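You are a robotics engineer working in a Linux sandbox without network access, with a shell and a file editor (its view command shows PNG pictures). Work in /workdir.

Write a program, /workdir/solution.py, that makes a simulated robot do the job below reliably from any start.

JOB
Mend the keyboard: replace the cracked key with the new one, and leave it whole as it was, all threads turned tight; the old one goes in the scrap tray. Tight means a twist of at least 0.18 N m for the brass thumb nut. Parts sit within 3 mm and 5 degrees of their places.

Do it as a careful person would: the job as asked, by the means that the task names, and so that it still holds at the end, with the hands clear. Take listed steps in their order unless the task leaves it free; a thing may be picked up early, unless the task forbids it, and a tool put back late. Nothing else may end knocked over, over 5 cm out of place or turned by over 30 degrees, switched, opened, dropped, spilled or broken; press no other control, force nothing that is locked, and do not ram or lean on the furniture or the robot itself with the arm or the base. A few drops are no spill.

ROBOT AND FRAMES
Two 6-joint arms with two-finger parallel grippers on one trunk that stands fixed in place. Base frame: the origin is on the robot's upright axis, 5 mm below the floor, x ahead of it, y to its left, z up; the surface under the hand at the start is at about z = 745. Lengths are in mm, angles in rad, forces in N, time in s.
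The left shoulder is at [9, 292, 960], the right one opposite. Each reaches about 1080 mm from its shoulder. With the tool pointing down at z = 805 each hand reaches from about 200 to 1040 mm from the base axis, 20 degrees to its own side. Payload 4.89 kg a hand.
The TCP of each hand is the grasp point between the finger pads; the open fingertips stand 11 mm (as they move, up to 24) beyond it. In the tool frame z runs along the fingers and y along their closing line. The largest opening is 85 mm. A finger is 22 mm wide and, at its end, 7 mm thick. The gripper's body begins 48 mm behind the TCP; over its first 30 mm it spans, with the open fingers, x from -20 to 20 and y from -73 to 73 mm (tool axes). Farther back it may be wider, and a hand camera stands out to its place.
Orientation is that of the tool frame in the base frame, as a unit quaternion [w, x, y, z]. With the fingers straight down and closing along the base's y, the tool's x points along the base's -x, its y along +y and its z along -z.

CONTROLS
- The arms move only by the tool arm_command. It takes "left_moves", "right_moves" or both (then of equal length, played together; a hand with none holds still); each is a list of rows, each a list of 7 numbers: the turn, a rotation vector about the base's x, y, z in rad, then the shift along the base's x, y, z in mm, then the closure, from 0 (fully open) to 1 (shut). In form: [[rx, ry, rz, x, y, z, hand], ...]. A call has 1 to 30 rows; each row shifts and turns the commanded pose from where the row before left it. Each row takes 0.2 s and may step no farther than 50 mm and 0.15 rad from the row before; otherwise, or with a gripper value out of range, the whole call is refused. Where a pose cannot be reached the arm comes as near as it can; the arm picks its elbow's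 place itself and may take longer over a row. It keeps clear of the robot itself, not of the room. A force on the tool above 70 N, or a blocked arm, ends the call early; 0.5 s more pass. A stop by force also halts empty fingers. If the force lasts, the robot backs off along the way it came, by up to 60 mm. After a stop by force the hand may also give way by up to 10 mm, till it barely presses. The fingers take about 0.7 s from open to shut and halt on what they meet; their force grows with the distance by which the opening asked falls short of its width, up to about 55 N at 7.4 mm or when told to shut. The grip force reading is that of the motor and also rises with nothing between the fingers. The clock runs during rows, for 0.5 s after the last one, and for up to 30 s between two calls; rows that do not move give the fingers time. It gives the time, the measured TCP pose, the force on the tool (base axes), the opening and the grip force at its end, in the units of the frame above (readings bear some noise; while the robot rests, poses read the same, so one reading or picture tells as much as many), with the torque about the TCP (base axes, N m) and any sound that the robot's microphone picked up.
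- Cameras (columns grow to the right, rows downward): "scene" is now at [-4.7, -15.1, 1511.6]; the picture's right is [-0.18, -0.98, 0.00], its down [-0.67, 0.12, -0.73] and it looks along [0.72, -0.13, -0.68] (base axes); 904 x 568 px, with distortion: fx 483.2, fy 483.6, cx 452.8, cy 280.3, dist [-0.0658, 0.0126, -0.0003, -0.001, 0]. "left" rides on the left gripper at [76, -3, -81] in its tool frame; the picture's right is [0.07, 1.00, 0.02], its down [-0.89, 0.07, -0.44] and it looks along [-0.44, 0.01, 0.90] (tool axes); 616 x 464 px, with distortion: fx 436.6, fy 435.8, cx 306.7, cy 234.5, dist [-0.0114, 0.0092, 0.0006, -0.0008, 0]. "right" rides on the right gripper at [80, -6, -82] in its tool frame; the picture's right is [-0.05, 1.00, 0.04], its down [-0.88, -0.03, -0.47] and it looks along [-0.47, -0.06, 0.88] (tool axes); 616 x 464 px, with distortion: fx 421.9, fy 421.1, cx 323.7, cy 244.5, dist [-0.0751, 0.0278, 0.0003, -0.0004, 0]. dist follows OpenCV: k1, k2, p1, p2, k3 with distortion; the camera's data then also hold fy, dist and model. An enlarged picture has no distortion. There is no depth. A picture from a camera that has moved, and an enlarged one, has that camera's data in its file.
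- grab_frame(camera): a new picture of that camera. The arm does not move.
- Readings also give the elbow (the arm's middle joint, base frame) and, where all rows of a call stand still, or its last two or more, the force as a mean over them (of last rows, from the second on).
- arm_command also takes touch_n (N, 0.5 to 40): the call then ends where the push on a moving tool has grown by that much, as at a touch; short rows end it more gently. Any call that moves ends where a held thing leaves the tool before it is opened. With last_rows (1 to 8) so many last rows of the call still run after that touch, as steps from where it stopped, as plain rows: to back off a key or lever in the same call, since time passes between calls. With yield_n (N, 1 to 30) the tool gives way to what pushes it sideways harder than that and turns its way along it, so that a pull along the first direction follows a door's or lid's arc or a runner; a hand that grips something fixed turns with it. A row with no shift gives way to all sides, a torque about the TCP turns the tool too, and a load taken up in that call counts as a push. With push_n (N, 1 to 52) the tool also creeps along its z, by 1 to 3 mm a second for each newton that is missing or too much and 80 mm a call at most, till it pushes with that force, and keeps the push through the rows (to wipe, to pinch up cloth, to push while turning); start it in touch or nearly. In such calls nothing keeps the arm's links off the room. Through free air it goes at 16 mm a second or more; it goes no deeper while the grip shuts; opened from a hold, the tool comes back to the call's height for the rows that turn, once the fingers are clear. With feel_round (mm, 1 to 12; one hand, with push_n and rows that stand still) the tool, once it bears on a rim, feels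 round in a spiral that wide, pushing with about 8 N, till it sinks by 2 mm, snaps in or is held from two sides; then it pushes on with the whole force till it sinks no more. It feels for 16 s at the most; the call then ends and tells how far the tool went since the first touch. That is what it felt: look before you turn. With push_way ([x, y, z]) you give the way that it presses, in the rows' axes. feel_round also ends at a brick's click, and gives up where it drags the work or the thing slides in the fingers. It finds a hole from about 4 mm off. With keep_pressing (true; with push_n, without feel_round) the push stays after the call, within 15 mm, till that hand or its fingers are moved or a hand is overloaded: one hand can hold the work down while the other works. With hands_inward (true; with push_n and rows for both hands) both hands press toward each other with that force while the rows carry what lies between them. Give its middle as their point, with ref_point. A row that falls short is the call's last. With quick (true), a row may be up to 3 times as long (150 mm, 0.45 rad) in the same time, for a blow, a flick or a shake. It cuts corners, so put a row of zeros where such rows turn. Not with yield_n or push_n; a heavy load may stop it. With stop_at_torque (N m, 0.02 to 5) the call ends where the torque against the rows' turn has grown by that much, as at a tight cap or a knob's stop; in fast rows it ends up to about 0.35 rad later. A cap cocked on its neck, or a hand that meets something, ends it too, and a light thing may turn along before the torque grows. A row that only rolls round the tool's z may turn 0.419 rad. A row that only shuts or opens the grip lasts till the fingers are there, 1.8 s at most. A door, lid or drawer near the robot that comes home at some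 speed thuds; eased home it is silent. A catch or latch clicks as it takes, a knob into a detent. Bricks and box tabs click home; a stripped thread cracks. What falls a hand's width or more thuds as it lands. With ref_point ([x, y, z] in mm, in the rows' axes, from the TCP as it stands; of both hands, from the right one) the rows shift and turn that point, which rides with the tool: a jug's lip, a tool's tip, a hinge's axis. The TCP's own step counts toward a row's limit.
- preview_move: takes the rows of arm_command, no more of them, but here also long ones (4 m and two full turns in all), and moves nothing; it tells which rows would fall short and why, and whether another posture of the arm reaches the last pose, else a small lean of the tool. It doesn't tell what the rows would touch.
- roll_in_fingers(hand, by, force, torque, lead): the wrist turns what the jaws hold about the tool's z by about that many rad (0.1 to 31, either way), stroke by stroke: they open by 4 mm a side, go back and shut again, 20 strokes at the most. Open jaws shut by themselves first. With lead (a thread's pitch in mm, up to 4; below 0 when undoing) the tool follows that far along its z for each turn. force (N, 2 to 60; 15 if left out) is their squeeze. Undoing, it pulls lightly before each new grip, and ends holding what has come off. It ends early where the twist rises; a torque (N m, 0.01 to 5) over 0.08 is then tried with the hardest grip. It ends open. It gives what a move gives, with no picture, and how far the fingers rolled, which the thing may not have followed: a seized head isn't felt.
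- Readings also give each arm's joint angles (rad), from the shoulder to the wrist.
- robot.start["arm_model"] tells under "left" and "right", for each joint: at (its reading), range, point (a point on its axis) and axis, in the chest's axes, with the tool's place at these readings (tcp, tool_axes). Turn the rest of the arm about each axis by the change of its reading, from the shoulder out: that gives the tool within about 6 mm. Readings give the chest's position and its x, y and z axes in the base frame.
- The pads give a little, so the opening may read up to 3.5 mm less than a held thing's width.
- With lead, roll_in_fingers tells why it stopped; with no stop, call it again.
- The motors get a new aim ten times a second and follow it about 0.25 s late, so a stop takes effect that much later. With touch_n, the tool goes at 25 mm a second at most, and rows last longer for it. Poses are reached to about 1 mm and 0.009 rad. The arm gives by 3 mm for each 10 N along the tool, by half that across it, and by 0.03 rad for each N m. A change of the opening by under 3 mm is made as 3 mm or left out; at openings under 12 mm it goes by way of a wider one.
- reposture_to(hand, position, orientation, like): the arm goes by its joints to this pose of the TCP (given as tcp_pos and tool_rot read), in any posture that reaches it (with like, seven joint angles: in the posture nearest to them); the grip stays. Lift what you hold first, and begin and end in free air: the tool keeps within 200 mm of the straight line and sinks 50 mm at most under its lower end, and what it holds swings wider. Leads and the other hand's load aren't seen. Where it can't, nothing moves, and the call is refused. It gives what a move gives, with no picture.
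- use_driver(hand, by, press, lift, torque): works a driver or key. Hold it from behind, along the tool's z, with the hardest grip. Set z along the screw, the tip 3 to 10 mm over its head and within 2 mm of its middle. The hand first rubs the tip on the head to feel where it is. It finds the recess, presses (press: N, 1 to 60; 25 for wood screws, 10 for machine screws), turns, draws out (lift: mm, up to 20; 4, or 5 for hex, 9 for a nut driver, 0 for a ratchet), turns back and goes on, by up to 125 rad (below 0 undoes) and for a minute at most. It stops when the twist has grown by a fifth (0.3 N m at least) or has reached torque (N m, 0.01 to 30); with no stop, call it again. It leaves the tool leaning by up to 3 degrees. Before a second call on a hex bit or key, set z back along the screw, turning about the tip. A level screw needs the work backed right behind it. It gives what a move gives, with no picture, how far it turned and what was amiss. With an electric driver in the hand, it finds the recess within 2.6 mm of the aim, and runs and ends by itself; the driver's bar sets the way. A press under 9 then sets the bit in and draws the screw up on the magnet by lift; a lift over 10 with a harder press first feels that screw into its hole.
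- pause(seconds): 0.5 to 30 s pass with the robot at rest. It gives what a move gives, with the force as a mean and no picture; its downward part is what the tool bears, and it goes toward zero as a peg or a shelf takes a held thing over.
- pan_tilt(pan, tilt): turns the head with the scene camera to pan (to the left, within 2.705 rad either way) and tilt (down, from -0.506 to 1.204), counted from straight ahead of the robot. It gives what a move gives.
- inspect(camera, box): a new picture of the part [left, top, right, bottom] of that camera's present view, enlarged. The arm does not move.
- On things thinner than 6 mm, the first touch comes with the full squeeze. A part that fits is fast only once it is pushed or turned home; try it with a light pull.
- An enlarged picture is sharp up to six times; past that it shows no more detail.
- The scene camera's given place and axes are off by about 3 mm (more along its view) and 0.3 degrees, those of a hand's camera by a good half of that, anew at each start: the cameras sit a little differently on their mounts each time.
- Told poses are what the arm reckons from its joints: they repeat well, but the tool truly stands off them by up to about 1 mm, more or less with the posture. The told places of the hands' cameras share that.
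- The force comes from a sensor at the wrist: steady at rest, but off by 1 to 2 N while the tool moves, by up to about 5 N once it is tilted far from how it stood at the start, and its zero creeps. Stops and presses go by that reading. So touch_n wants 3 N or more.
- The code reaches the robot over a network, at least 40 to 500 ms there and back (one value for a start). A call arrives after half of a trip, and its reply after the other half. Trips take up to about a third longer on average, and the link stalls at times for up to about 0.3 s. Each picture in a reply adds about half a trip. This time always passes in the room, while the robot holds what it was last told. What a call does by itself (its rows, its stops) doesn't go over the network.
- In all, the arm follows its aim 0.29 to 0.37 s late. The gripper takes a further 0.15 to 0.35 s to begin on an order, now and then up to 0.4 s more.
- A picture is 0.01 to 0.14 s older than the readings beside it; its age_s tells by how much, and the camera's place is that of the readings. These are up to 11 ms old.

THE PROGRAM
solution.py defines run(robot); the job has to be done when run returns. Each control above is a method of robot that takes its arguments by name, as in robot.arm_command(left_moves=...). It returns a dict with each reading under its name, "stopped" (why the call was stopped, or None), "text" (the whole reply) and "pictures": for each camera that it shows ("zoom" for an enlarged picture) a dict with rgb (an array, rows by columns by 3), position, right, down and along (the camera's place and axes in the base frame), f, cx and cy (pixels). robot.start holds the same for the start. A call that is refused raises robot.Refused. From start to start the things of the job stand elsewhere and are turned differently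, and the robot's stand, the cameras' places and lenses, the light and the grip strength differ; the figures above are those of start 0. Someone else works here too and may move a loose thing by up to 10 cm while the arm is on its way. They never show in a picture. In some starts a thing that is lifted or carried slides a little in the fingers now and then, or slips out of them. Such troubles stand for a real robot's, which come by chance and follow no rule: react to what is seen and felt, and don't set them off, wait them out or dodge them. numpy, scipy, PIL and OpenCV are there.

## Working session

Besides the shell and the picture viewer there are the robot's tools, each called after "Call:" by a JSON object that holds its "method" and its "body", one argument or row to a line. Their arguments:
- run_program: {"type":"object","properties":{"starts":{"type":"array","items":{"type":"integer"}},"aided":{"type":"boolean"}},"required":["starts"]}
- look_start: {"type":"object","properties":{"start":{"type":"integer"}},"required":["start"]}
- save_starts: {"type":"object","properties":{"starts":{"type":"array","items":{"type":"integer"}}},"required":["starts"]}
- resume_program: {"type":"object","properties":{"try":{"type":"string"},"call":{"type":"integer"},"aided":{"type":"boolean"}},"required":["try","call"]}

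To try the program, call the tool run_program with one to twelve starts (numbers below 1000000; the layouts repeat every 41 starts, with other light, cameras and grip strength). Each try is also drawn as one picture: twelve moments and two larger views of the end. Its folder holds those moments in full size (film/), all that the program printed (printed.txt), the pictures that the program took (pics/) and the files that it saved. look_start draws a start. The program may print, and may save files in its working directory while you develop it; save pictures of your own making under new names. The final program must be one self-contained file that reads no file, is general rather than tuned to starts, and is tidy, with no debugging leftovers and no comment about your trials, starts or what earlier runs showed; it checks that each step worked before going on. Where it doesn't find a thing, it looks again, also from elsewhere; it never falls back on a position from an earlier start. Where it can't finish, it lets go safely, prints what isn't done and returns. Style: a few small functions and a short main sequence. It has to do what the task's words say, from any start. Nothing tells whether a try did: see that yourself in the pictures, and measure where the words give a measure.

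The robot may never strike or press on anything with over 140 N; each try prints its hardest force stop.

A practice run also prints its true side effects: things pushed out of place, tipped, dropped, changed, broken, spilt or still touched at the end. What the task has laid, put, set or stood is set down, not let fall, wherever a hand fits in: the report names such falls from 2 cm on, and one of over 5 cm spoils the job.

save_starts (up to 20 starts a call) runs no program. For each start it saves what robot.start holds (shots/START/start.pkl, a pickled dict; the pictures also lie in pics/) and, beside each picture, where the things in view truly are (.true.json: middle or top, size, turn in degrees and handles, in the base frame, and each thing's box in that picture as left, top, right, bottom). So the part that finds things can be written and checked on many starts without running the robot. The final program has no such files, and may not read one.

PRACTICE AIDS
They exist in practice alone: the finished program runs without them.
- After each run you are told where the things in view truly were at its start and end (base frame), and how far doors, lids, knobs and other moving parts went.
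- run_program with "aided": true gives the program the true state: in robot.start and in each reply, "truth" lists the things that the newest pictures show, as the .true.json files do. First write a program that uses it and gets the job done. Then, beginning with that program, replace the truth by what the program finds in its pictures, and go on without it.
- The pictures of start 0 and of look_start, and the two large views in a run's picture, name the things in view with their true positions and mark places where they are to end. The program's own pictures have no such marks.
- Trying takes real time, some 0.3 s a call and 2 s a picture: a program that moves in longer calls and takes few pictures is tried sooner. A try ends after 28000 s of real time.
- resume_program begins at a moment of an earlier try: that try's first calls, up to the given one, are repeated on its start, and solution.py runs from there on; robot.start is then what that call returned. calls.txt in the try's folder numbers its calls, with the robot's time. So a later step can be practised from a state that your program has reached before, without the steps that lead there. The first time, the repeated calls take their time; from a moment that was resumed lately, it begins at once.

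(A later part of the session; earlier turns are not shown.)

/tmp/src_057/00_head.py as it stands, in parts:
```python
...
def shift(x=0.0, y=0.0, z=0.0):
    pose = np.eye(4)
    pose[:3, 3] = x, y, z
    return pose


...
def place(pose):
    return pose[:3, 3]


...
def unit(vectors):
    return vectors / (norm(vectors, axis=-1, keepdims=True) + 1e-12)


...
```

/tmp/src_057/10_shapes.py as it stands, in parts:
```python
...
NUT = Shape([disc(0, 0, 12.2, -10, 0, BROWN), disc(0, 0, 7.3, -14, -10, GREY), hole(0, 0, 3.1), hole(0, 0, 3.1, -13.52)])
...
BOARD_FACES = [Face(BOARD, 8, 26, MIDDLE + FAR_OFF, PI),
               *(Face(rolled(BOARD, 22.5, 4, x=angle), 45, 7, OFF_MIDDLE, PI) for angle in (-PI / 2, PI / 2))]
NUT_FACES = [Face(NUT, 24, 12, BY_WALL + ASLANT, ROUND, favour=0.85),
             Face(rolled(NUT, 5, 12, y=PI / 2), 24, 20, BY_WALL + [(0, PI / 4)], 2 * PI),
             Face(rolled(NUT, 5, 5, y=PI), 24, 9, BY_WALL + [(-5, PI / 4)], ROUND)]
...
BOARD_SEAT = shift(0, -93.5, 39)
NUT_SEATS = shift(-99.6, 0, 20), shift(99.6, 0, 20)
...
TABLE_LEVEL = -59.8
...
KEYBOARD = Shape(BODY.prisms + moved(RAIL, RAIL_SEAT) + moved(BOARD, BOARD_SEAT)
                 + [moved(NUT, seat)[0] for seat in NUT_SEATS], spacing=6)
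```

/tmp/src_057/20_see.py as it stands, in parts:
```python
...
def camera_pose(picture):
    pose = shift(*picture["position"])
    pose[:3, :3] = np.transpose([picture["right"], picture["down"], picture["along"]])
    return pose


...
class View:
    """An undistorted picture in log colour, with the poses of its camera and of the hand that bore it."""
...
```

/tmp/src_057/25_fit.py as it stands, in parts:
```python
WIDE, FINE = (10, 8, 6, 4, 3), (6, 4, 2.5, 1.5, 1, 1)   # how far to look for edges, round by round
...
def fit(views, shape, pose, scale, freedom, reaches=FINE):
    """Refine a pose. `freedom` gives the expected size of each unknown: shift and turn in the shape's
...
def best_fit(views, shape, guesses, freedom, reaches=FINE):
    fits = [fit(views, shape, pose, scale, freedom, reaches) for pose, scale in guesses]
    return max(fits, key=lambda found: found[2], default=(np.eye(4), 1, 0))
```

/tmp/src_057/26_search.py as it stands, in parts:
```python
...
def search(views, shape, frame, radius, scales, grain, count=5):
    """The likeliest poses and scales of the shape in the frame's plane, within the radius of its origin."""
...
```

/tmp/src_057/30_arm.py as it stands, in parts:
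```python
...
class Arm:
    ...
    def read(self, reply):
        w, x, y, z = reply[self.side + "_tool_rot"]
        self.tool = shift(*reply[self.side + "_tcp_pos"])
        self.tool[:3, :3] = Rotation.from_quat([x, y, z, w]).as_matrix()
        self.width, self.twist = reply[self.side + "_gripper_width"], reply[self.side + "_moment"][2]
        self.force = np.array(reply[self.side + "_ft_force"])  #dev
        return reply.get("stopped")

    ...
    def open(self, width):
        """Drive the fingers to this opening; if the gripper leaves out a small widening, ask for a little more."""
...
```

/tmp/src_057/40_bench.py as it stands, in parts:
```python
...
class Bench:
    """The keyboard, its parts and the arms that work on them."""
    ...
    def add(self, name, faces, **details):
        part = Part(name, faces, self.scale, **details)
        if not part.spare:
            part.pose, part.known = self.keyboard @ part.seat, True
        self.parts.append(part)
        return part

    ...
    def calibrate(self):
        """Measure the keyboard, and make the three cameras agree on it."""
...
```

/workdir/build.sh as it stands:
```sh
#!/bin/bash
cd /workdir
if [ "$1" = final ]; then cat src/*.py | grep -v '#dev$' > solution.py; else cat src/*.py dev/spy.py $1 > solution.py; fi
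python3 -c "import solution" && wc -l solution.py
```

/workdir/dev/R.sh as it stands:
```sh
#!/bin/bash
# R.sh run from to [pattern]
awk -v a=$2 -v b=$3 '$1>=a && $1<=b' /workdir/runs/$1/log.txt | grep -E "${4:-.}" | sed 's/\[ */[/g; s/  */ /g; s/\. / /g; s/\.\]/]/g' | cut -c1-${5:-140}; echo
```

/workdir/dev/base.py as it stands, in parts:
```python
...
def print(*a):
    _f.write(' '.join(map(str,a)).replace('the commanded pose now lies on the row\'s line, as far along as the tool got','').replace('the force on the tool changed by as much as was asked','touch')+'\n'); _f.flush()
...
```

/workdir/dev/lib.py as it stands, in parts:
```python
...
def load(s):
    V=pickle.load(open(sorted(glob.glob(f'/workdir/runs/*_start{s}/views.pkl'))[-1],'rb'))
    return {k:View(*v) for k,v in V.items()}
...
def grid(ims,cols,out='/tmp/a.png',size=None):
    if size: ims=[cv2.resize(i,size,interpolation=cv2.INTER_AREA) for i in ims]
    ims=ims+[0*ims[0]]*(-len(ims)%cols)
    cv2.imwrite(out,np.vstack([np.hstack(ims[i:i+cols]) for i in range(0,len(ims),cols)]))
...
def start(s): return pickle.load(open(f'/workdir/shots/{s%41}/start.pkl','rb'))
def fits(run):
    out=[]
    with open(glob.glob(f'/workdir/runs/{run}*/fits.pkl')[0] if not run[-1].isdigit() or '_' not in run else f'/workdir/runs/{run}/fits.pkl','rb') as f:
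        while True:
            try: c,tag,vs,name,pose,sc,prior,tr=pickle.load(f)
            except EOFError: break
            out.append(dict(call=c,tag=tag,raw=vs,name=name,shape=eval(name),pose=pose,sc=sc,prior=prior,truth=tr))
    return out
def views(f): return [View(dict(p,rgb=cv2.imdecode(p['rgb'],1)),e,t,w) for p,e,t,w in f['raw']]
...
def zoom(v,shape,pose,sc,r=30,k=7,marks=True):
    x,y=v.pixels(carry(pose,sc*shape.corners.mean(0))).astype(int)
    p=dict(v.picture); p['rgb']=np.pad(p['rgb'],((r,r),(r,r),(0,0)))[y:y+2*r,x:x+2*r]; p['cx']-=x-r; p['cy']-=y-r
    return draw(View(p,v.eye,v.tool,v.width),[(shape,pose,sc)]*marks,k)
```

```bash
cd /workdir && dev/R.sh 058_start847 0 4000 'calib|==|mounted|TROUB|confirm|look|roll|SOUND' 170 | head -150
```

```text
 20 47 calibrate left 6 [906.1 83.7 791.1] -1.578 0.977 0.564 [-1.1 0.6 0.9 3.2 0.4 1.9]
 33 89 calibrate right 6 [906 83.1 790 ] -1.582 0.977 0.541 [-1.8 2.6 -0.3 0.7 -0.6 2.3]
 35 96 == bring name board left lean [-0 0 0] at [-0 0 -1] to [-338.7 -171 -14.5]
 39 109 look [0 0 1.5 -0.1 -0.1 0.6] [-0.1 -0.3 0 ]
 39 109 confirm 2 name board 0.480 moved [0 0 -4.2 -0.4 0.3 -1.1] ERR [-0.8 -0.9 0.1] tilt 0
 49 134 look [0 0 0 0 -0 0] [-0.2 -2 0 ]
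 49 134 confirm 2 name board 0.630 moved [23.6 -8.7 1.4 -0.8 0.2 -1.2] ERR [-1.2 0.2 -0.6] tilt 0
 49 134 == bring thumb nut left lean [-0 -0 0] at [-0 -0 12.3] to [-175.9 -171 -44.7]
 53 144 look [0 0 -1 0.5 -0.3 0.1] [0.1 -1 0 ]
 53 144 confirm 2 thumb nut 0.610 moved [0 0 0 0.4 0.1 0.4] ERR [-0.7 -1.2 1.2] tilt 0
 58 221 roll None [908.0, 180.2, 825.9] 35.200 {'fingers rolled': -15.01}
 59 283 roll None [908.0, 180.2, 828.7] 35.200 {'fingers rolled': -12.566}
 60 328 roll it has come off its thread and is still held [907.8, 180.3, 834.7] 23.600 {'fingers rolled': -9.425}
 69 349 look [0 0 1.5 0 -1.1 0 ] [0.2 -0.5 0 ]
 69 349 confirm 2 thumb nut 0.760 moved [-1.6 5.1 0 -0.9 1.1 -2.6] ERR [-0.7 0.3 -2.1] tilt 0
 69 349 == bring thumb nut left lean [-0 -0.3 0 ] at [-0 -7.1 14.5] to [-175.9 -116.3 -44.7]
 72 361 look [0 0 0 -0 -0.7 0.4] [-0.3 -1 0 ]
 72 361 confirm 2 thumb nut 0.460 moved [0 0 0 -0.1 -0 0.4] ERR [-0.5 -0.6 1.1] tilt 0
 302 860 look [0 0 0.2 0.2 -0.7 -0.5] [0.2 -0.2 0 ]
 302 860 confirm 2 thumb nut 0.720 moved [-0.4 1.9 0.1 0.2 2.2 -2.3] ERR [-0.3 0.3 -1.8] tilt 0
 302 860 == bring stop rail left lean [-0.1 0 0 ] at [-3.6 -0 14.6] to [-344.5 -116.3 -46.7]
 305 866 look [0 0 -1.5 0.2 -0.3 0.1] [-0.3 -1 0 ]
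 305 866 confirm 2 stop rail 0.600 moved [0 0 0.9 -0.2 0.6 0.3] ERR [-0.9 -0.3 1.4] tilt 0
 314 891 look [0 0 0 0 0 0] [0.1 -2.4 0 ]
 314 891 confirm 2 stop rail 0.680 moved [1.3 -5.6 -0.3 1.3 0.5 -0.7] ERR [-0.7 -0.3 -0.2] tilt 0
 323 908 == bring cracked key right lean [-0.1 -0.3 0 ] at [-17.2 0 15.8] to [330.3 -67.8 -27.8]
 327 916 look [0 0 -3.5 0.5 -0.5 -1.5] [0.2 0 0 ]
 327 916 confirm 2 cracked key 0.470 moved [0 0 -1.1 -1.2 -0.4 0.4] no truth
 334 933 look [0 0 0 0 0 0] [-0.3 -0.8 0 ]
 334 933 confirm 2 scrap tray 0.510 moved [0 0 1.5 0.6 -0.2 0.6] no truth
 340 945 look [0 0 -0 0 0 0] [-0.3 -0.6 0 ]
 340 945 confirm 2 cracked key 0.590 moved [-28.9 20.2 2.7 -4 -0.2 7.4] no truth
 377 1043 == bring new key left lean [-0 -0 0] at [-0 0 11.7] to [-45.8 -64.2 0 ]
 382 1059 look [0 0 -1.4 0.6 -1 0 ] [0.6 -1.4 0 ]
 382 1059 confirm 2 new key 0.410 moved [-0 0 4.7 1.6 -0.3 -1.8] ERR [-0 0.1 -2.6] tilt 2
 391 1079 look [0 0 -1.6 0 -0.5 -0.6] [0.2 -0.6 0 ]
 391 1079 confirm 2 new key 0.680 moved [-0.8 13.7 -3.9 -0.9 -0 3.1] ERR [-1.2 0.7 0.1] tilt 1
 399 1094 look [0 0 -0.8 -0.2 -0.3 -0.5] [0.1 -0.5 -0 ]
 399 1094 confirm 2 new key 0.720 moved [8.3 10.7 2.1 -0 -0.3 -0.8] ERR [-1.5 0.9 -0.3] tilt 0
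 399 1094 mounted new key [8.3 10.7 3 0.1 -0 -0.3]
 399 1094 == bring stop rail left lean [-0.1 0 0 ] at [-3.6 -0 14.6] to [0 0 5.9]
 403 1100 look [0 0 0 0 0 0] [0.1 -0.9 0 ]
 403 1100 confirm 2 stop rail 0.580 moved [-0 0 -0.7 -1.2 0.4 -2.3] ERR [-1.9 0 -2.5] tilt 0
 410 1120 look [0 0 -1.5 0.2 -0 -0 ] [-0.2 -1.1 -0 ]
 410 1120 confirm 2 stop rail 0.720 moved [-0.6 6.7 -0.5 0.9 0 2.4] ERR [-1.1 0.5 0.7] tilt 1
 418 1134 look [0 0 -0.6 0 -0.4 -0 ] [-0.3 -0.8 0 ]
 418 1134 confirm 2 stop rail 0.560 moved [-6.4 -5.4 -1.6 0.3 0.4 0.1] ERR [-1.4 -0.6 1.1] tilt 0
 418 1134 mounted stop rail [-6.4 -5.4 -0.9 0.3 0.8 0.1]
 418 1134 == bring thumb nut left lean [-0 -0 0] at [-0 -0 12.3] to [-97.3 0 19.5]
 421 1139 look [0 0 1 0.3 -1.2 -0 ] [0.3 -0.4 -0 ]
 421 1139 confirm 2 thumb nut 0.690 moved [-0 0 -0 0.3 0 -0.1] ERR [-0.4 0.4 -2.2] tilt 0
 427 1156 look [0 0 0.8 0.4 -0.5 0 ] [0.3 -1 0 ]
 427 1156 confirm 2 thumb nut 0.690 moved [0.1 4.4 0 -0.1 -0.7 2.3] ERR [-0.7 0.4 0.5] tilt 1
 434 1233 roll None [907.4, 180.5, 825.9] 35.200 {'fingers rolled': 18.5}
 435 1297 roll None [907.0, 180.3, 825.2] 35.200 {'fingers rolled': 15.708}
 436 1318 roll the twist at the wrist rose to the torque asked for [907.2, 180.6, 825.3] 35.200 {'fingers rolled': 0.0}
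 485 1382 look [0 0 -2.6 0.4 -0.3 -0 ] [-0.2 -0.9 0 ]
 485 1382 confirm 2 thumb nut 0.600 moved [5.4 1.8 0 -0.2 0.9 -0.1] ERR [-0.9 -0.7 0.7] tilt 0
 485 1382 mounted thumb nut [5.4 1.8 3.5 -0.2 0.8 -0 ]
 485 1382 == bring thumb nut left lean [-0 -0.3 0 ] at [-0 -7.1 14.5] to [97.3 0 19.5]
 488 1390 look [0 0 0.5 0.4 -0.8 -0.4] [0.4 -0.3 0 ]
 488 1390 confirm 2 thumb nut 0.710 moved [-0 0 -0 0.2 0.2 -0.1] ERR [-0.1 0.5 -2 ] tilt 0
 494 1409 look [0 0 -1.3 -0 -0.6 0.1] [-0.4 -0.9 0 ]
 494 1409 confirm 2 thumb nut 0.440 moved [0.8 1.1 0 0 -0.4 1.6] ERR [0.1 1 0.8] tilt 1
 709 1844 look [0 0 0.9 -0 -0.7 0.4] [-0.2 -1 0 ]
 709 1844 confirm 2 thumb nut 0.490 moved [5.2 3.9 -0.1 -0.5 -3.2 3.7] ERR [-0.9 -4.3 4.5] tilt 0
 709 1844 mounted thumb nut [5.2 3.9 -2.3 -0.5 -3.1 3.3]
 709 1844 == bring thumb nut right lean [-0 -0.1 0 ] at [-0 -3.6 13.7] to [95.8 -195.5 7.8]
 714 1863 look [0 0 0.1 0.3 -0.3 -0.7] [0.2 -0.5 -0 ]
 714 1863 confirm 2 thumb nut 0.550 moved [-0 0 -0 0.9 0.1 -0.1] ERR [-0.1 -4.2 4.5] tilt 0
 967 2388 look [0 0 -2 0.3 0.9 0.8] [-0.4 -1.2 0 ]
 967 2388 confirm 2 thumb nut 0.770 moved [-1.3 7.3 -0.1 0 1 1.8] ERR [-0.4 -2 2.8] tilt 0
 967 2388 == bring thumb nut right lean [-0 -0.3 0 ] at [-0 -7.1 14.5] to [97.3 0 19.5]
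 970 2396 look [0 0 -2.8 -0 2.2 -1.6] [-0.5 -1.2 0 ]
 970 2396 confirm 2 thumb nut 0.620 moved [0 0 0 -0.1 -0.2 -0.2] ERR [-0.4 -2.3 2.6] tilt 0
 976 2408 look [0 0 -0.1 0.4 -0.2 -0.4] [0.2 -0.8 0 ]
 976 2408 confirm 2 thumb nut 0.380 moved [-0.4 -6.5 0 0.3 0.5 -1.7] ERR [0 -1.1 0.7] tilt 1
1183 2824 look [0 0 -0.1 0.4 -0.3 -0.3] [0.3 -0.8 0 ]
1183 2824 confirm 2 thumb nut 0.490 moved [-0.4 0.2 0 0.7 -4.1 4.1] ERR [0.7 -4.9 4.5] tilt 0
1183 2824 mounted thumb nut [-0.4 0.2 -0 0.7 -4 4 ]
1183 2824 == bring thumb nut right lean [-0 -0.1 0 ] at [-0 -3.6 13.7] to [95.8 -195.5 7.8]
1186 2831 look [0 0 0.2 0.4 -0.3 -0.5] [0.3 -0.6 0 ]
1186 2831 confirm 2 thumb nut 0.590 moved [-0 0 -0 -0.4 0.1 0.5] ERR [0.4 -4.8 5 ] tilt 0
1437 3351 look [0 0 -2.3 0.4 0.7 0.5] [-0.3 -0.9 0 ]
1437 3351 confirm 2 thumb nut 0.750 moved [-0.6 8.1 -0 0.2 1.9 2.4] ERR [-0.2 -3.1 3.5] tilt 0
1437 3351 == bring thumb nut right lean [-0 -0.3 0 ] at [-0 -7.1 14.5] to [97.3 0 19.5]
1440 3358 look [0 0 -3.2 -0.1 2.1 -1.8] [-0.5 -1.1 -0 ]
1440 3358 confirm 2 thumb nut 0.610 moved [-0 -0 0 -0.2 -0.1 -0.2] ERR [-0.4 -3.2 3.3] tilt 0
1446 3370 look [0 0 0.1 0.1 -0.2 -0.5] [-0.1 -0.7 -0 ]
1446 3370 confirm 2 thumb nut 0.420 moved [-0.8 4.4 -0.1 -0.1 0.8 -2.1] ERR [-0.1 -2.1 1.6] tilt 1
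1637 3766 look [0 0 -0.4 0.4 -0.3 -0.3] [0.2 -0.7 0 ]
1637 3766 confirm 2 thumb nut 0.480 moved [4.7 -1.6 -0.1 1 -2.9 3.3] ERR [0.7 -3.7 3.6] tilt 0
1637 3766 mounted thumb nut [4.7 -1.6 0.4 0.7 -2.8 3.1]
1637 3766 == bring thumb nut right lean [0.1 -0.1 0 ] at [2.5 -2.5 13.7] to [95.8 -195.5 7.8]
1640 3774 look [0 0 2 0.7 0.1 -0.4] [0.8 -0.8 0 ]
1640 3774 confirm 2 thumb nut 0.420 moved [0 -0 -0 1.1 0.9 0.2] ERR [1.8 -2.7 3.7] tilt 0
1892 4300 look [0 0 -1.4 -0.9 1.3 -0.5] [-1.3 -1.5 0 ]
1892 4300 confirm 2 thumb nut 0.520 moved [-1.8 -0.3 -0 -1.7 1.7 0 ] ERR [-0 -0.3 1.1] tilt 0
1892 4300 == bring thumb nut right lean [-0 -0.3 0 ] at [-0 -7.1 14.5] to [97.3 0 19.5]
1895 4310 look [0 0 -2.9 -0 2.2 -1.6] [-0.5 -1.1 -0 ]
1895 4310 confirm 2 thumb nut 0.660 moved [-0 0 0 -0.4 -0.2 -0 ] ERR [-0.4 -0.6 1 ] tilt 0
1902 4324 look [0 0 -0.5 0.4 -0.3 -0.6] [0.3 -0.6 0 ]
1902 4324 confirm 2 thumb nut 0.440 moved [0.2 -2.4 0 0.2 0.6 -0.5] ERR [-0.1 0.7 -0.7] tilt 0
2110 4759 look [0 0 0.6 0.2 -0.2 -0.5] [0.1 -0.6 -0 ]
2110 4759 confirm 2 thumb nut 0.540 moved [1.2 3.9 -0.1 0.4 -3.9 4.3] ERR [0.3 -4.8 4.4] tilt 0
2110 4759 mounted thumb nut [1.2 3.9 -1.2 0.6 -4 4.1]
2110 4759 == bring thumb nut right lean [-0 -0.1 0 ] at [-0 -3.6 13.7] to [95.8 -195.5 7.8]
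2113 4767 look [0 0 -0 0.3 -0.2 -0.5] [0.1 -0.7 0 ]
2113 4767 confirm 2 thumb nut 0.560 moved [0 0 -0 -0.2 0.1 0.7] ERR [0.1 -4.7 5.1] tilt 0
2368 5296 look [0 0 -2.7 0.4 0.9 0.6] [-0.3 -1.2 0 ]
2368 5296 confirm 2 thumb nut 0.730 moved [-0.9 8.1 -0.1 -0.3 2.3 2 ] ERR [0.4 -1.7 3 ] tilt 0
2368 5296 == bring thumb nut right lean [-0 -0.3 0 ] at [-0 -7.1 14.5] to [97.3 0 19.5]
2371 5305 look [0 0 -3.1 0.1 2.1 -1.6] [-0.3 -1.2 0 ]
2371 5305 confirm 2 thumb nut 0.620 moved [0 0 0 0.2 -0.1 -0.3] ERR [0.5 -1.9 2.7] tilt 0
2377 5318 look [0 0 -0.3 0.2 -0.3 -0.5] [-0 -0.7 0 ]
2377 5318 confirm 2 thumb nut 0.410 moved [-0.7 13.2 -0.4 0.1 0.6 -2.9] ERR [-0.1 -1.2 1.1] tilt 1
2587 5737 look [0 0 -0.4 0.4 -0.3 -0.4] [0.2 -0.6 0 ]
2587 5737 confirm 2 thumb nut 0.470 moved [4.8 3 0 0.8 -2.7 3 ] ERR [0.6 -3.5 3.3] tilt 0
2587 5737 mounted thumb nut [4.8 3 0.1 0.6 -2.7 2.9]
2587 5737 == bring thumb nut right lean [-0 -0.1 0 ] at [-0 -3.6 13.7] to [95.8 -195.5 7.8]
2590 5746 look [0 0 0.4 0.4 -0.2 -0.4] [0.3 -0.8 0 ]
2590 5746 confirm 2 thumb nut 0.560 moved [0 0 -0 -0.3 -0.1 0.7] ERR [0.3 -3.6 4 ] tilt 0
2829 6247 look [0 0 -2.6 0.4 0.8 0.6] [-0.3 -1.1 0 ]
2829 6247 confirm 2 thumb nut 0.720 moved [-2.7 7.9 0.1 0.8 1.9 1.2] ERR [-0.5 -2.1 2.3] tilt 0
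2829 6247 == bring thumb nut right lean [-0 -0.3 0 ] at [-0 -7.1 14.5] to [97.3 0 19.5]
2832 6256 look [0 0 -4.8 0.8 1.3 -0.5] [-0.1 -1.1 0 ]
2832 6256 confirm 2 thumb nut 0.650 moved [0 -0 0 0.3 -0.2 -0.2] ERR [-0.2 -2.3 2.1] tilt 0
2840 6271 look [0 0 0 0.4 -0.3 -0.6] [0.2 -0.6 0 ]
2840 6271 confirm 2 thumb nut 0.410 moved [-0.4 -7.1 -0.1 0.2 0.8 -1.1] ERR [-0.2 -1.7 1.1] tilt 1
3040 6682 look [0 0 -0 0.6 -0.4 -0.4] [0.5 -0.6 0 ]
3040 6682 confirm 2 thumb nut 0.480 moved [-0.7 1.2 -0 1.1 -2.9 3.2] ERR [1.1 -3.8 3.4] tilt 0
3040 6682 mounted thumb nut [-0.7 1.2 0 0.8 -2.8 3 ]
3040 6682 == bring thumb nut right lean [-0 -0.1 0 ] at [-0 -3.6 13.7] to [95.8 -195.5 7.8]
3043 6690 look [0 0 0.3 0.4 -0.3 -0.6] [0.4 -0.5 -0 ]
3043 6690 confirm 2 thumb nut 0.550 moved [-0 0 -0 -0.7 -0.1 0.6] ERR [0.3 -3.9 4 ] tilt 0
3283 7193 look [0 0 -2.6 0.5 0.8 0.5] [-0.2 -1.1 -0 ]
3283 7193 confirm 2 thumb nut 0.730 moved [2.7 9.4 -0 0.5 2.8 1.5] ERR [0.1 -2.2 2.5] tilt 0
```

```bash
cd /workdir && cat > /tmp/v.py <<'E'
exec(open('/workdir/dev/lib.py').read())
F=[f for f in fits('058_start847') if f['tag']=='conf' and f['call'] in (72,709,714,1183)]
ims=[]
for f in F:
    vs=views(f)
    print(f['call'],[unit(place(f['pose'])-place(v.eye)) for v in vs],[t for t in f['truth'] if 'nut' in t['name']][-1])
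    for v,r in zip(vs,(60,70)):
        ims.append(zoom(v,f['shape'],f['pose'],f['sc'],r,4))
grid(ims,4,size=(480,480))
a=cv2.imread('/tmp/a.png')
ims=[cv2.imread(f'/workdir/runs/057_start847/pics/{n:03d}_zoom.png') for n in (94,95,120,121,192,193,390,391)]
grid(ims,4,size=(480,340)); cv2.imwrite('/tmp/a.png',np.vstack([a,cv2.imread('/tmp/a.png')]))
E
python3 /tmp/v.py | cut -c1-400
```

```text
72 [array([ 0.71, -0.05, -0.7 ]), array([ 0.79, -0.  , -0.61])] {'name': 'brass thumb nut', 'centre': [906.0, -14.0, 803.0], 'size': [23.0, 23.0, 14.0], 'yaw': -90.0, 'tilt': 0, 'foot_top_z': [796.0, 810.0]}
709 [array([ 0.7 , -0.09, -0.7 ]), array([ 0.79, -0.  , -0.61])] {'name': 'brass thumb nut', 'centre': [906.0, -14.0, 803.0], 'size': [23.0, 23.0, 14.0], 'yaw': 118.0, 'tilt': 0, 'foot_top_z': [796.0, 810.0]}
714 [array([ 0.63,  0.01, -0.77]), array([ 0.79, -0.  , -0.61])] {'name': 'brass thumb nut', 'centre': [906.0, -14.0, 803.0], 'size': [23.0, 23.0, 14.0], 'yaw': 118.0, 'tilt': 0, 'foot_top_z': [796.0, 810.0]}
1183 [array([ 0.71,  0.11, -0.7 ]), array([ 0.79, -0.  , -0.61])] {'name': 'brass thumb nut', 'centre': [906.0, -14.0, 803.0], 'size': [23.0, 23.0, 14.0], 'yaw': 74.0, 'tilt': 0, 'foot_top_z': [796.0, 810.0]}
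```

View /tmp/a.png

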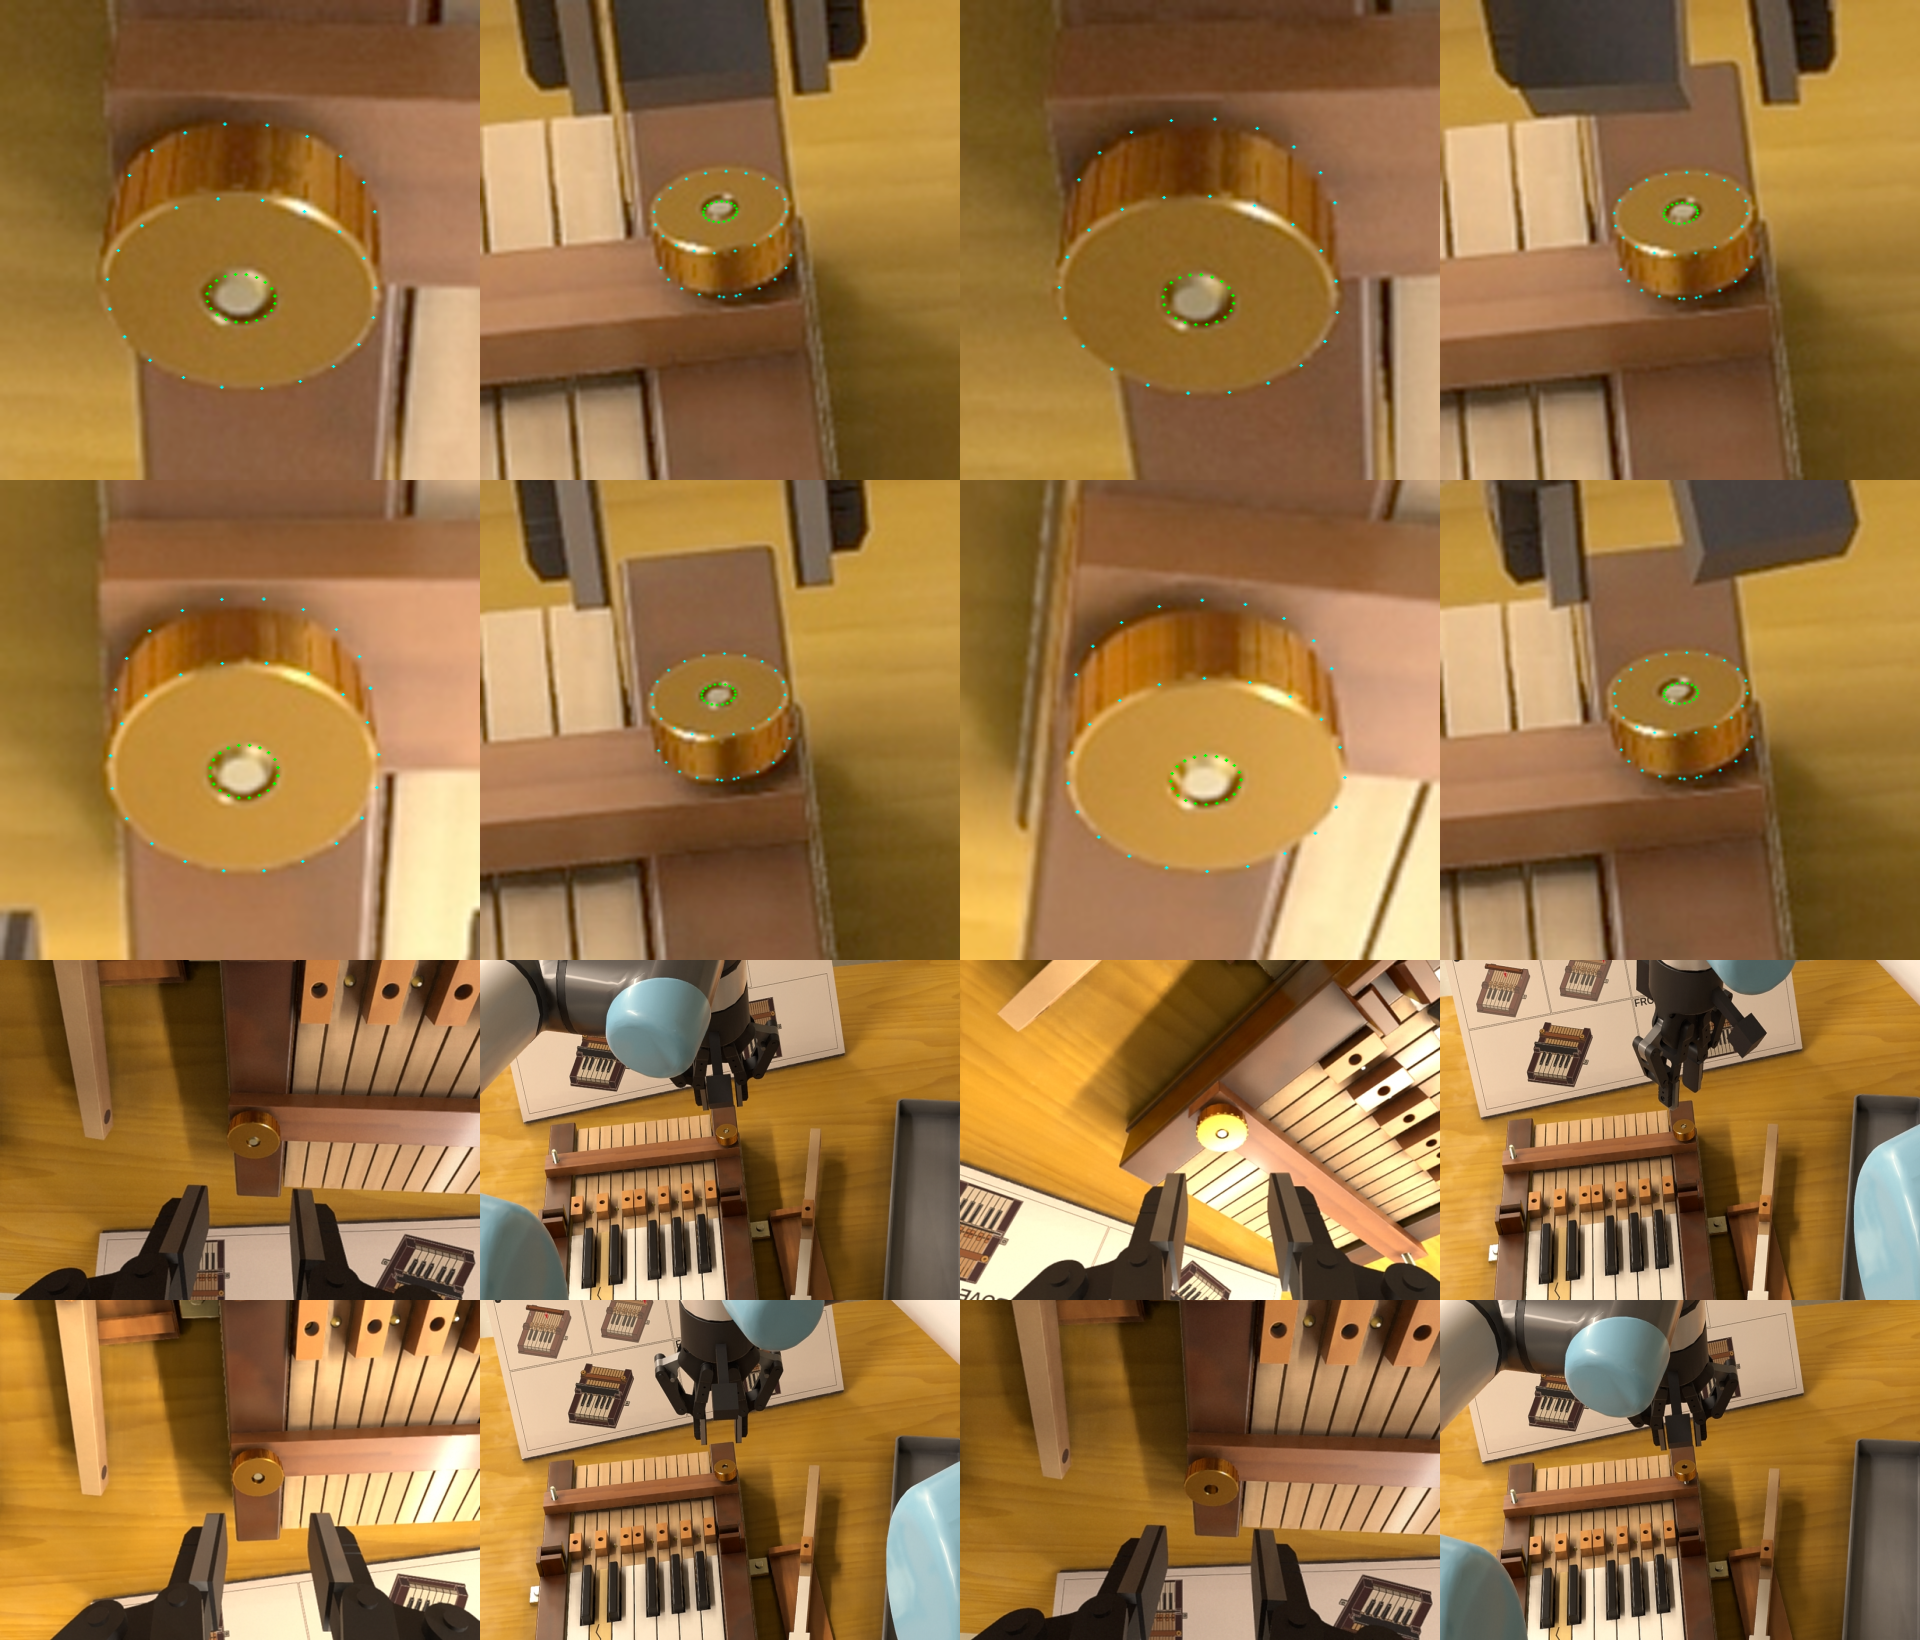

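```bash
cd /workdir && awk '($1>=71 && $1<=110) || ($1>=140 && $1<=175) || ($1>=330 && $1<=382)' runs/057_start847/calls.txt | awk '{printf "%s:%.1f%s ", $1, $2-p, ($4=="arm_command"?"":"*"); p=$2}'; cat > solution.py <<'E'
def run(robot):
    print(robot.start['text'][:1500])
    print(robot.start.get('stopped'))
E
```

```text
71:366.4 72:0.0* 73:0.2* 74:4.0 75:2.0 76:1.3 77:1.9 78:2.5 79:2.2 80:3.1 81:1.3 82:1.6 83:1.8 84:1.7 85:1.7 86:4.9 87:4.7 88:0.1* 89:3.9 90:0.1* 91:4.0 92:0.1* 93:17.1 94:2.1 95:0.1* 96:0.2* 97:1.5 98:1.3 99:3.9 100:2.1 101:1.3 102:2.1 103:2.5 104:2.4 105:2.8 106:1.3 107:1.9 108:2.5 109:2.6 110:2.9 140:62.1 141:2.2 142:2.8 143:1.3 144:2.0 145:2.7 146:2.1 147:2.9 148:1.3 149:1.9 150:2.1 151:1.5 152:1.7 153:5.5 154:2.3 155:0.1* 156:4.0 157:0.0* 158:4.0 159:0.1* 160:18.4 161:2.1 162:0.1* 163:0.1* 164:1.6 165:3.9 166:2.1 167:1.2 168:1.9 169:2.5 170:1.7 171:2.9 172:1.9 173:2.5 174:1.7 175:2.9 330:323.1 331:2.5 332:1.9 333:2.9 334:1.3 335:1.3 336:2.1 337:1.3 338:1.7 339:1.7 340:3.3 341:2.3 342:0.1* 343:3.9 344:0.1* 345:4.0 346:0.1* 347:19.3 348:4.9 349:1.9 350:0.1* 351:0.1* 352:1.5 353:1.4 354:3.5 355:2.1 356:1.3 357:1.2 358:1.9 359:1.0 360:1.3 361:2.7 362:1.3 363:2.2 364:1.9 365:10.6 366:1.3 367:0.1* 368:0.2* 369:3.7 370:2.2 371:1.8 372:1.3 373:1.3 374:2.6 375:1.4 376:2.1 377:1.7 378:10.3 379:1.3 380:0.1* 381:0.1* 382:3.8 
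```

Call:
{"method": "resume_program", "body": {
  "try": "057_start847",
  "call": 83,
  "aided": true
}}

```text
start 847: the program ran to its end; ended at 388 s after 0 calls; force stops 0; side effects: wk nut1 is still touched; wk nut1 was turned back after it was tightened; picture: runs/059_start847/film.png
truly, at the start (base frame, mm): c piano key middle [834.0, 152.0, 776.0], turned -90.0 degrees; c sharp piano key middle [859.0, 143.0, 776.0], turned -90.0 degrees; new key middle [807.0, -93.0, 757.0], turned -102.0 degrees; d sharp piano key middle [859.0, 115.0, 776.0], turned -90.0 degrees; e piano key middle [834.0, 106.0, 776.0], turned -90.0 degrees; f piano key middle [833.0, 84.0, 776.0], turned -90.0 degrees; f sharp piano key middle [858.0, 75.0, 776.0], turned -90.0 degrees; g piano key middle [833.0, 61.0, 776.0], turned -90.0 degrees; g sharp piano key middle [858.0, 49.0, 776.0], turned -90.0 degrees; a piano key middle [833.0, 38.0, 776.0], turned -90.0 degrees; a sharp piano key middle [858.0, 23.0, 776.0], turned -90.0 degrees; b piano key middle [833.0, 15.0, 776.0], turned -90.0 degrees; key stop rail middle [907.0, 83.0, 790.0], turned -90.0 degrees; name board middle [816.0, 84.0, 806.0], turned -90.0 degrees; brass thumb nut middle [908.0, 180.0, 803.0], turned -90.0 degrees; brass thumb nut middle [906.0, -14.0, 803.0], turned -90.0 degrees
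truly, at the end (base frame, mm): c piano key middle [834.0, 152.0, 776.0], turned -90.0 degrees; c sharp piano key middle [859.0, 143.0, 776.0], turned -90.0 degrees; new key middle [807.0, -93.0, 757.0], turned -102.0 degrees; d sharp piano key middle [859.0, 115.0, 776.0], turned -90.0 degrees; e piano key middle [834.0, 106.0, 776.0], turned -90.0 degrees; f piano key middle [833.0, 84.0, 776.0], turned -90.0 degrees; f sharp piano key middle [858.0, 75.0, 776.0], turned -90.0 degrees; g piano key middle [833.0, 61.0, 776.0], turned -90.0 degrees; g sharp piano key middle [858.0, 49.0, 776.0], turned -90.0 degrees; a piano key middle [833.0, 38.0, 776.0], turned -90.0 degrees; a sharp piano key middle [858.0, 23.0, 776.0], turned -90.0 degrees; b piano key middle [833.0, 15.0, 776.0], turned -90.0 degrees; key stop rail middle [907.0, 83.0, 790.0], turned -90.0 degrees; name board middle [738.0, 422.0, 754.0], turned -90.0 degrees; brass thumb nut middle [737.0, 261.0, 739.0], turned 91.0 degrees; brass thumb nut middle [906.0, -14.0, 803.0], turned -14.0 degrees
time: 388.3
left_tcp_pos: [896.8, -12.4, 835.4]
left_tool_rot: [0.148, 0.016, 0.989, -0.002]
left_ft_force: [-0.3, 0.5, 0.4]
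left_moment: [-0.04, -0.11, -0.01]
left_gripper_width: 0.0
left_gripper_force: 57.0
left_joint angles: [0.36, 1.166, 0.0, 0.634, 2.08, 1.667, 0.314]
left_elbow: [422.9, 276.2, 1128.1]
right_tcp_pos: [429.3, -471.0, 1200.5]
right_tool_rot: [-0.002, 0.001, 1.0, 0.001]
right_ft_force: [0.3, 0.5, 0.6]
right_moment: [-0.07, 0.05, -0.01]
right_gripper_width: 85.2
right_gripper_force: 0.1
right_joint angles: [-0.504, -0.323, 0.0, 1.688, 1.361, 1.571, -0.501]
right_elbow: [-54.8, -349.0, 1363.0]
left joints allow a turn about the tool's z of: [3.316, -2.618]
chest position: [0.1, 0.0, 960.1]
chest axes: [[1.0, 0.0, 0.0], [0.0, 1.0, 0.0], [0.0, 0.0, 1.0]]
head pan, tilt: [-0.166, 0.791]
stopped in row 4 (left hand): the held thing left the tool; the commanded pose is now the measured one
stopped in row 4 (left hand): the held thing left the tool; the commanded pose is now the measured one
```

Call:
{"method": "resume_program", "body": {
  "try": "057_start847",
  "call": 84,
  "aided": true
}}

```text
start 847: the program ran to its end; ended at 390 s after 0 calls; force stops 0; side effects: wk nut1 is still touched; wk nut1 was turned back after it was tightened; picture: runs/060_start847/film.png
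truly, at the start (base frame, mm): c piano key middle [834.0, 152.0, 776.0], turned -90.0 degrees; c sharp piano key middle [859.0, 143.0, 776.0], turned -90.0 degrees; new key middle [807.0, -93.0, 757.0], turned -102.0 degrees; d sharp piano key middle [859.0, 115.0, 776.0], turned -90.0 degrees; e piano key middle [834.0, 106.0, 776.0], turned -90.0 degrees; f piano key middle [833.0, 84.0, 776.0], turned -90.0 degrees; f sharp piano key middle [858.0, 75.0, 776.0], turned -90.0 degrees; g piano key middle [833.0, 61.0, 776.0], turned -90.0 degrees; g sharp piano key middle [858.0, 49.0, 776.0], turned -90.0 degrees; a piano key middle [833.0, 38.0, 776.0], turned -90.0 degrees; a sharp piano key middle [858.0, 23.0, 776.0], turned -90.0 degrees; b piano key middle [833.0, 15.0, 776.0], turned -90.0 degrees; key stop rail middle [907.0, 83.0, 790.0], turned -90.0 degrees; name board middle [816.0, 84.0, 806.0], turned -90.0 degrees; brass thumb nut middle [908.0, 180.0, 803.0], turned -90.0 degrees; brass thumb nut middle [906.0, -14.0, 803.0], turned -90.0 degrees
truly, at the end (base frame, mm): c piano key middle [834.0, 152.0, 776.0], turned -90.0 degrees; c sharp piano key middle [859.0, 143.0, 776.0], turned -90.0 degrees; new key middle [807.0, -93.0, 757.0], turned -102.0 degrees; d sharp piano key middle [859.0, 115.0, 776.0], turned -90.0 degrees; e piano key middle [834.0, 106.0, 776.0], turned -90.0 degrees; f piano key middle [833.0, 84.0, 776.0], turned -90.0 degrees; f sharp piano key middle [858.0, 75.0, 776.0], turned -90.0 degrees; g piano key middle [833.0, 61.0, 776.0], turned -90.0 degrees; g sharp piano key middle [858.0, 49.0, 776.0], turned -90.0 degrees; a piano key middle [833.0, 38.0, 776.0], turned -90.0 degrees; a sharp piano key middle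 [858.0, 23.0, 776.0], turned -90.0 degrees; b piano key middle [833.0, 15.0, 776.0], turned -90.0 degrees; key stop rail middle [907.0, 83.0, 790.0], turned -90.0 degrees; brass thumb nut middle [906.0, -14.0, 803.0], turned -8.0 degrees; cracked key middle [834.0, 129.0, 776.0], turned -90.0 degrees; scrap tray top [828.0, -236.0, 736.0], turned -104.0 degrees
time: 390.0
left_tcp_pos: [896.7, -12.4, 835.5]
left_tool_rot: [0.148, 0.016, 0.989, -0.002]
left_ft_force: [-0.9, 0.3, -0.1]
left_mean force: [-0.69, 0.57, 0.12]
left_moment: [-0.05, -0.08, -0.02]
left_gripper_width: 6.0
left_gripper_force: 0.1
left_joint angles: [0.36, 1.166, 0.0, 0.634, 2.08, 1.665, 0.314]
left_elbow: [423.0, 275.8, 1128.0]
right_tcp_pos: [429.3, -470.9, 1200.6]
right_tool_rot: [-0.002, 0.001, 1.0, 0.001]
right_ft_force: [0.3, 0.5, 0.3]
right_mean force: [0.15, 0.17, 0.53]
right_moment: [-0.06, 0.05, -0.01]
right_gripper_width: 85.2
right_gripper_force: 0.2
right_joint angles: [-0.504, -0.323, 0.0, 1.688, 1.361, 1.571, -0.501]
right_elbow: [-54.9, -349.0, 1363.0]
left joints allow a turn about the tool's z of: [3.316, -2.618]
chest position: [0.1, 0.0, 960.1]
chest axes: [[1.0, 0.0, 0.0], [0.0, 1.0, 0.0], [0.0, 0.0, 1.0]]
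head pan, tilt: [-0.166, 0.791]
None
```

```bash
cd /workdir && ./build.sh final && cat runs/057_start847/pics/094_zoom.json; echo; cat runs/057_start847/printed.txt | head -3; ls runs | tail -4; ls dev
```

```text
1168 solution.py
{"position": [795.0, -8.7, 925.8], "right": [0.014, 0.9983, -0.0566], "down": [0.7373, 0.028, 0.675], "along": [0.6754, -0.0512, -0.7357], "f": 438.8, "cx": 325.0, "cy": 238.4, "age_s": 0.069}
Mishap: the fingers missed the thumb nut.
Mishap: the fingers missed the thumb nut.
Mishap: the fingers missed the thumb nut.
057_start860
058_start847
059_start847
060_start847
L.sh
R.sh
base.py
collect.py
drops.py
dry.py
ed.py
ends.py
inhand.py
lib.py
margins.py
mont.py
pick.py
plan.py
q1.py
q2.py
q3.py
respot.py
sheet.py
show.py
spy.py
traycases.pkl
trays.pkl
vis.py
```

```bash
cd /workdir && cat runs/057_start847/pics/000_left.json; echo; cat > /tmp/v.py <<'E'
exec(open('/workdir/dev/lib.py').read())
D='/workdir/runs/057_start847/pics/'
def pic(n): return dict(json.load(open(D+f'{n:03d}_zoom.json')),rgb=cv2.imread(D+f'{n:03d}_zoom.png')[...,::-1].copy())
F=fits('058_start847')
cal=[f for f in F if f['tag']=='cal']
mount={s:inv(camera_pose(f['raw'][0][0]))@f['raw'][0][2] for s,f in zip(('left','right'),cal)}
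log=lambda *a:print(*a)
keep=lambda *a:None
class Cam:
    def __init__(s,side,ns): s.side,s.ns,s.error,s.w=side,list(ns),np.eye(4),85
    def look(s,points=None,arm=None):
        p=pic(s.ns.pop(0))
        if s.side: s.tool=camera_pose(p)@mount[s.side]; return View(p,camera_pose(p)@s.error,s.tool,s.w)
        return View(p,camera_pose(p)@s.error,arm and arm.camera.tool,31)
class A: pass
b=Bench.__new__(Bench); b.arms=[]; b.parts=[]
for side,ns,y in (('left',(12,15,18,21,23,26,51,70,94),292),('right',(30,33,36,39,41,44,120,192),-292)):
    a=A(); a.side=side; a.camera=Cam(side,ns); a.base=np.array([9,y,960]); b.arms.append(a)
b.scene=Cam(None,(9,47,52,71,95,121,193)); b.overview=b.scene.look()
guesses = search([b.overview], KEYBOARD, shift(680, 0, 745 - TABLE_LEVEL), 400, np.arange(0.92, 1.13, 0.04), 4)
b.keyboard,b.scale,q=best_fit([b.overview], KEYBOARD, guesses, [5, 5, 0, 0, 0, 0.05, 0.05], WIDE)
b.survey=lambda arm,point,st:[arm.camera.look() for _ in st]
b.rest=lambda:None
b.calibrate()
board=b.add("name board", BOARD_FACES, seat=BOARD_SEAT, entry=22)
nuts=[b.add("thumb nut", NUT_FACES, seat=seat, entry=14) for seat in NUT_SEATS]
L,R=b.arms; L.camera.w=R.camera.w=31
for arm,part in (L,board),(L,nuts[0]),(L,nuts[1]),(R,nuts[1]),(R,nuts[1]):
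    vs=b.look(arm,part)
    if part is board: continue
    for u in shift(),shift(z=5):
      for fr in [.35,.35,3],[.1,.1,3],[0,0,3]:
        print('   ',u[2,3],fr,end=' ')
        for base in b.keyboard,b.seen:
            p,_,q=fit(vs,NUT,base@part.seat@u,b.scale,fr); print(place(p),round(q,3),end=' ')
        print()
E
python3 /tmp/v.py | cut -c1-200
```

```text
{"position": [515.2, 307.0, 1153.7], "right": [-0.0124, 0.9986, -0.0518], "down": [0.9035, 0.0334, 0.4273], "along": [0.4284, -0.0414, -0.9026], "f": 445.5, "cx": 325.0, "cy": 238.9, "fy": 446.1, "dist": [-0.0273, 0.016, 0.0011, 0.0001, 0], "model": "radial", "age_s": 0.064}
calibrate left 6 [905.85  83.71 797.21] -1.5768223618506005 0.9742303211138882 0.44848224172984147 [-0.83  0.85  0.02  2.97  2.93 -2.74]
calibrate right 6 [905.78  83.15 790.44] -1.5814557182308757 0.9742303211138882 0.5415337665411438 [-1.31  3.   -0.2   0.67 -0.41  2.63]
scene error [  0.23  -0.14  -0.03  -3.46  -3.83 -10.53]
look [ 0.    0.    1.34 -0.18 -0.01  0.39] [-0.11 -0.22 -0.  ]
look [ 0.    0.   -2.55  0.2   0.32 -0.27] [-0.2  -0.94 -0.  ]
    0.0 [0.35, 0.35, 3] [906.54 180.66 817.1 ] 0.522 [906.85 180.59 816.96] 0.541 
    0.0 [0.1, 0.1, 3] [906.44 180.73 817.16] 0.539 [906.76 180.56 816.91] 0.55 
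    0.0 [0, 0, 3] [906.43 180.74 817.18] 0.526 [906.75 180.54 816.94] 0.551 
    5.0 [0.35, 0.35, 3] [906.48 180.66 817.2 ] 0.519 [906.81 180.54 817.08] 0.527 
    5.0 [0.1, 0.1, 3] [906.44 180.73 817.23] 0.53 [906.75 180.55 817.07] 0.52 
    5.0 [0, 0, 3] [906.43 180.74 817.22] 0.514 [906.75 180.54 817.03] 0.534 
look [ 0.    0.    0.51  0.09 -2.1  -0.3 ] [0.04 0.49 0.  ]
    0.0 [0.35, 0.35, 3] [905.19 -13.4  814.98] 0.403 [903.16 -13.22 817.05] 0.493 
    0.0 [0.1, 0.1, 3] [905.26 -13.34 814.91] 0.416 [903.16 -13.38 817.08] 0.49 
    0.0 [0, 0, 3] [905.26 -13.33 814.88] 0.403 [903.16 -13.4  817.07] 0.51 
    5.0 [0.35, 0.35, 3] [905.31 -13.34 822.93] 0.165 [903.11 -13.22 817.11] 0.457 
    5.0 [0.1, 0.1, 3] [905.27 -13.32 823.09] 0.158 [903.15 -13.38 817.1 ] 0.479 
    5.0 [0, 0, 3] [905.26 -13.33 823.17] 0.165 [903.16 -13.4  817.09] 0.488 
look [ 0.    0.    0.83  0.79  1.79 -0.19] [ 0.77 -2.24  0.  ]
    0.0 [0.35, 0.35, 3] [905.36 -13.65 819.39] 0.324 [906.89 -14.02 818.37] 0.391 
    0.0 [0.1, 0.1, 3] [905.27 -13.34 819.55] 0.257 [907.04 -14.11 818.32] 0.395 
    0.0 [0, 0, 3] [905.26 -13.33 819.28] 0.229 [907.05 -14.13 818.33] 0.398 
    5.0 [0.35, 0.35, 3] [905.27 -13.68 819.5 ] 0.335 [906.84 -14.05 818.48] 0.397 
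    5.0 [0.1, 0.1, 3] [905.26 -13.34 819.74] 0.24 [907.03 -14.11 818.37] 0.397 
    5.0 [0, 0, 3] [905.26 -13.33 819.74] 0.242 [907.05 -14.13 818.36] 0.395 
look [ 0.    0.   -2.92  0.   -2.29 -0.02] [-0.47  0.23 -0.  ]
    0.0 [0.35, 0.35, 3] [905.21 -13.9  812.6 ] 0.4 [902.97 -14.13 815.16] 0.462 
    0.0 [0.1, 0.1, 3] [905.26 -13.38 812.54] 0.355 [902.97 -13.36 815.12] 0.327 
    0.0 [0, 0, 3] [905.26 -13.33 812.5 ] 0.327 [902.97 -13.31 815.11] 0.309 
    5.0 [0.35, 0.35, 3] [905.22 -13.29 818.22] 0.337 [902.98 -13.24 820.  ] 0.342 
    5.0 [0.1, 0.1, 3] [905.26 -13.32 818.17] 0.328 [902.97 -13.3  819.99] 0.336 
    5.0 [0, 0, 3] [905.26 -13.33 818.15] 0.341 [902.97 -13.31 820.  ] 0.343 
```

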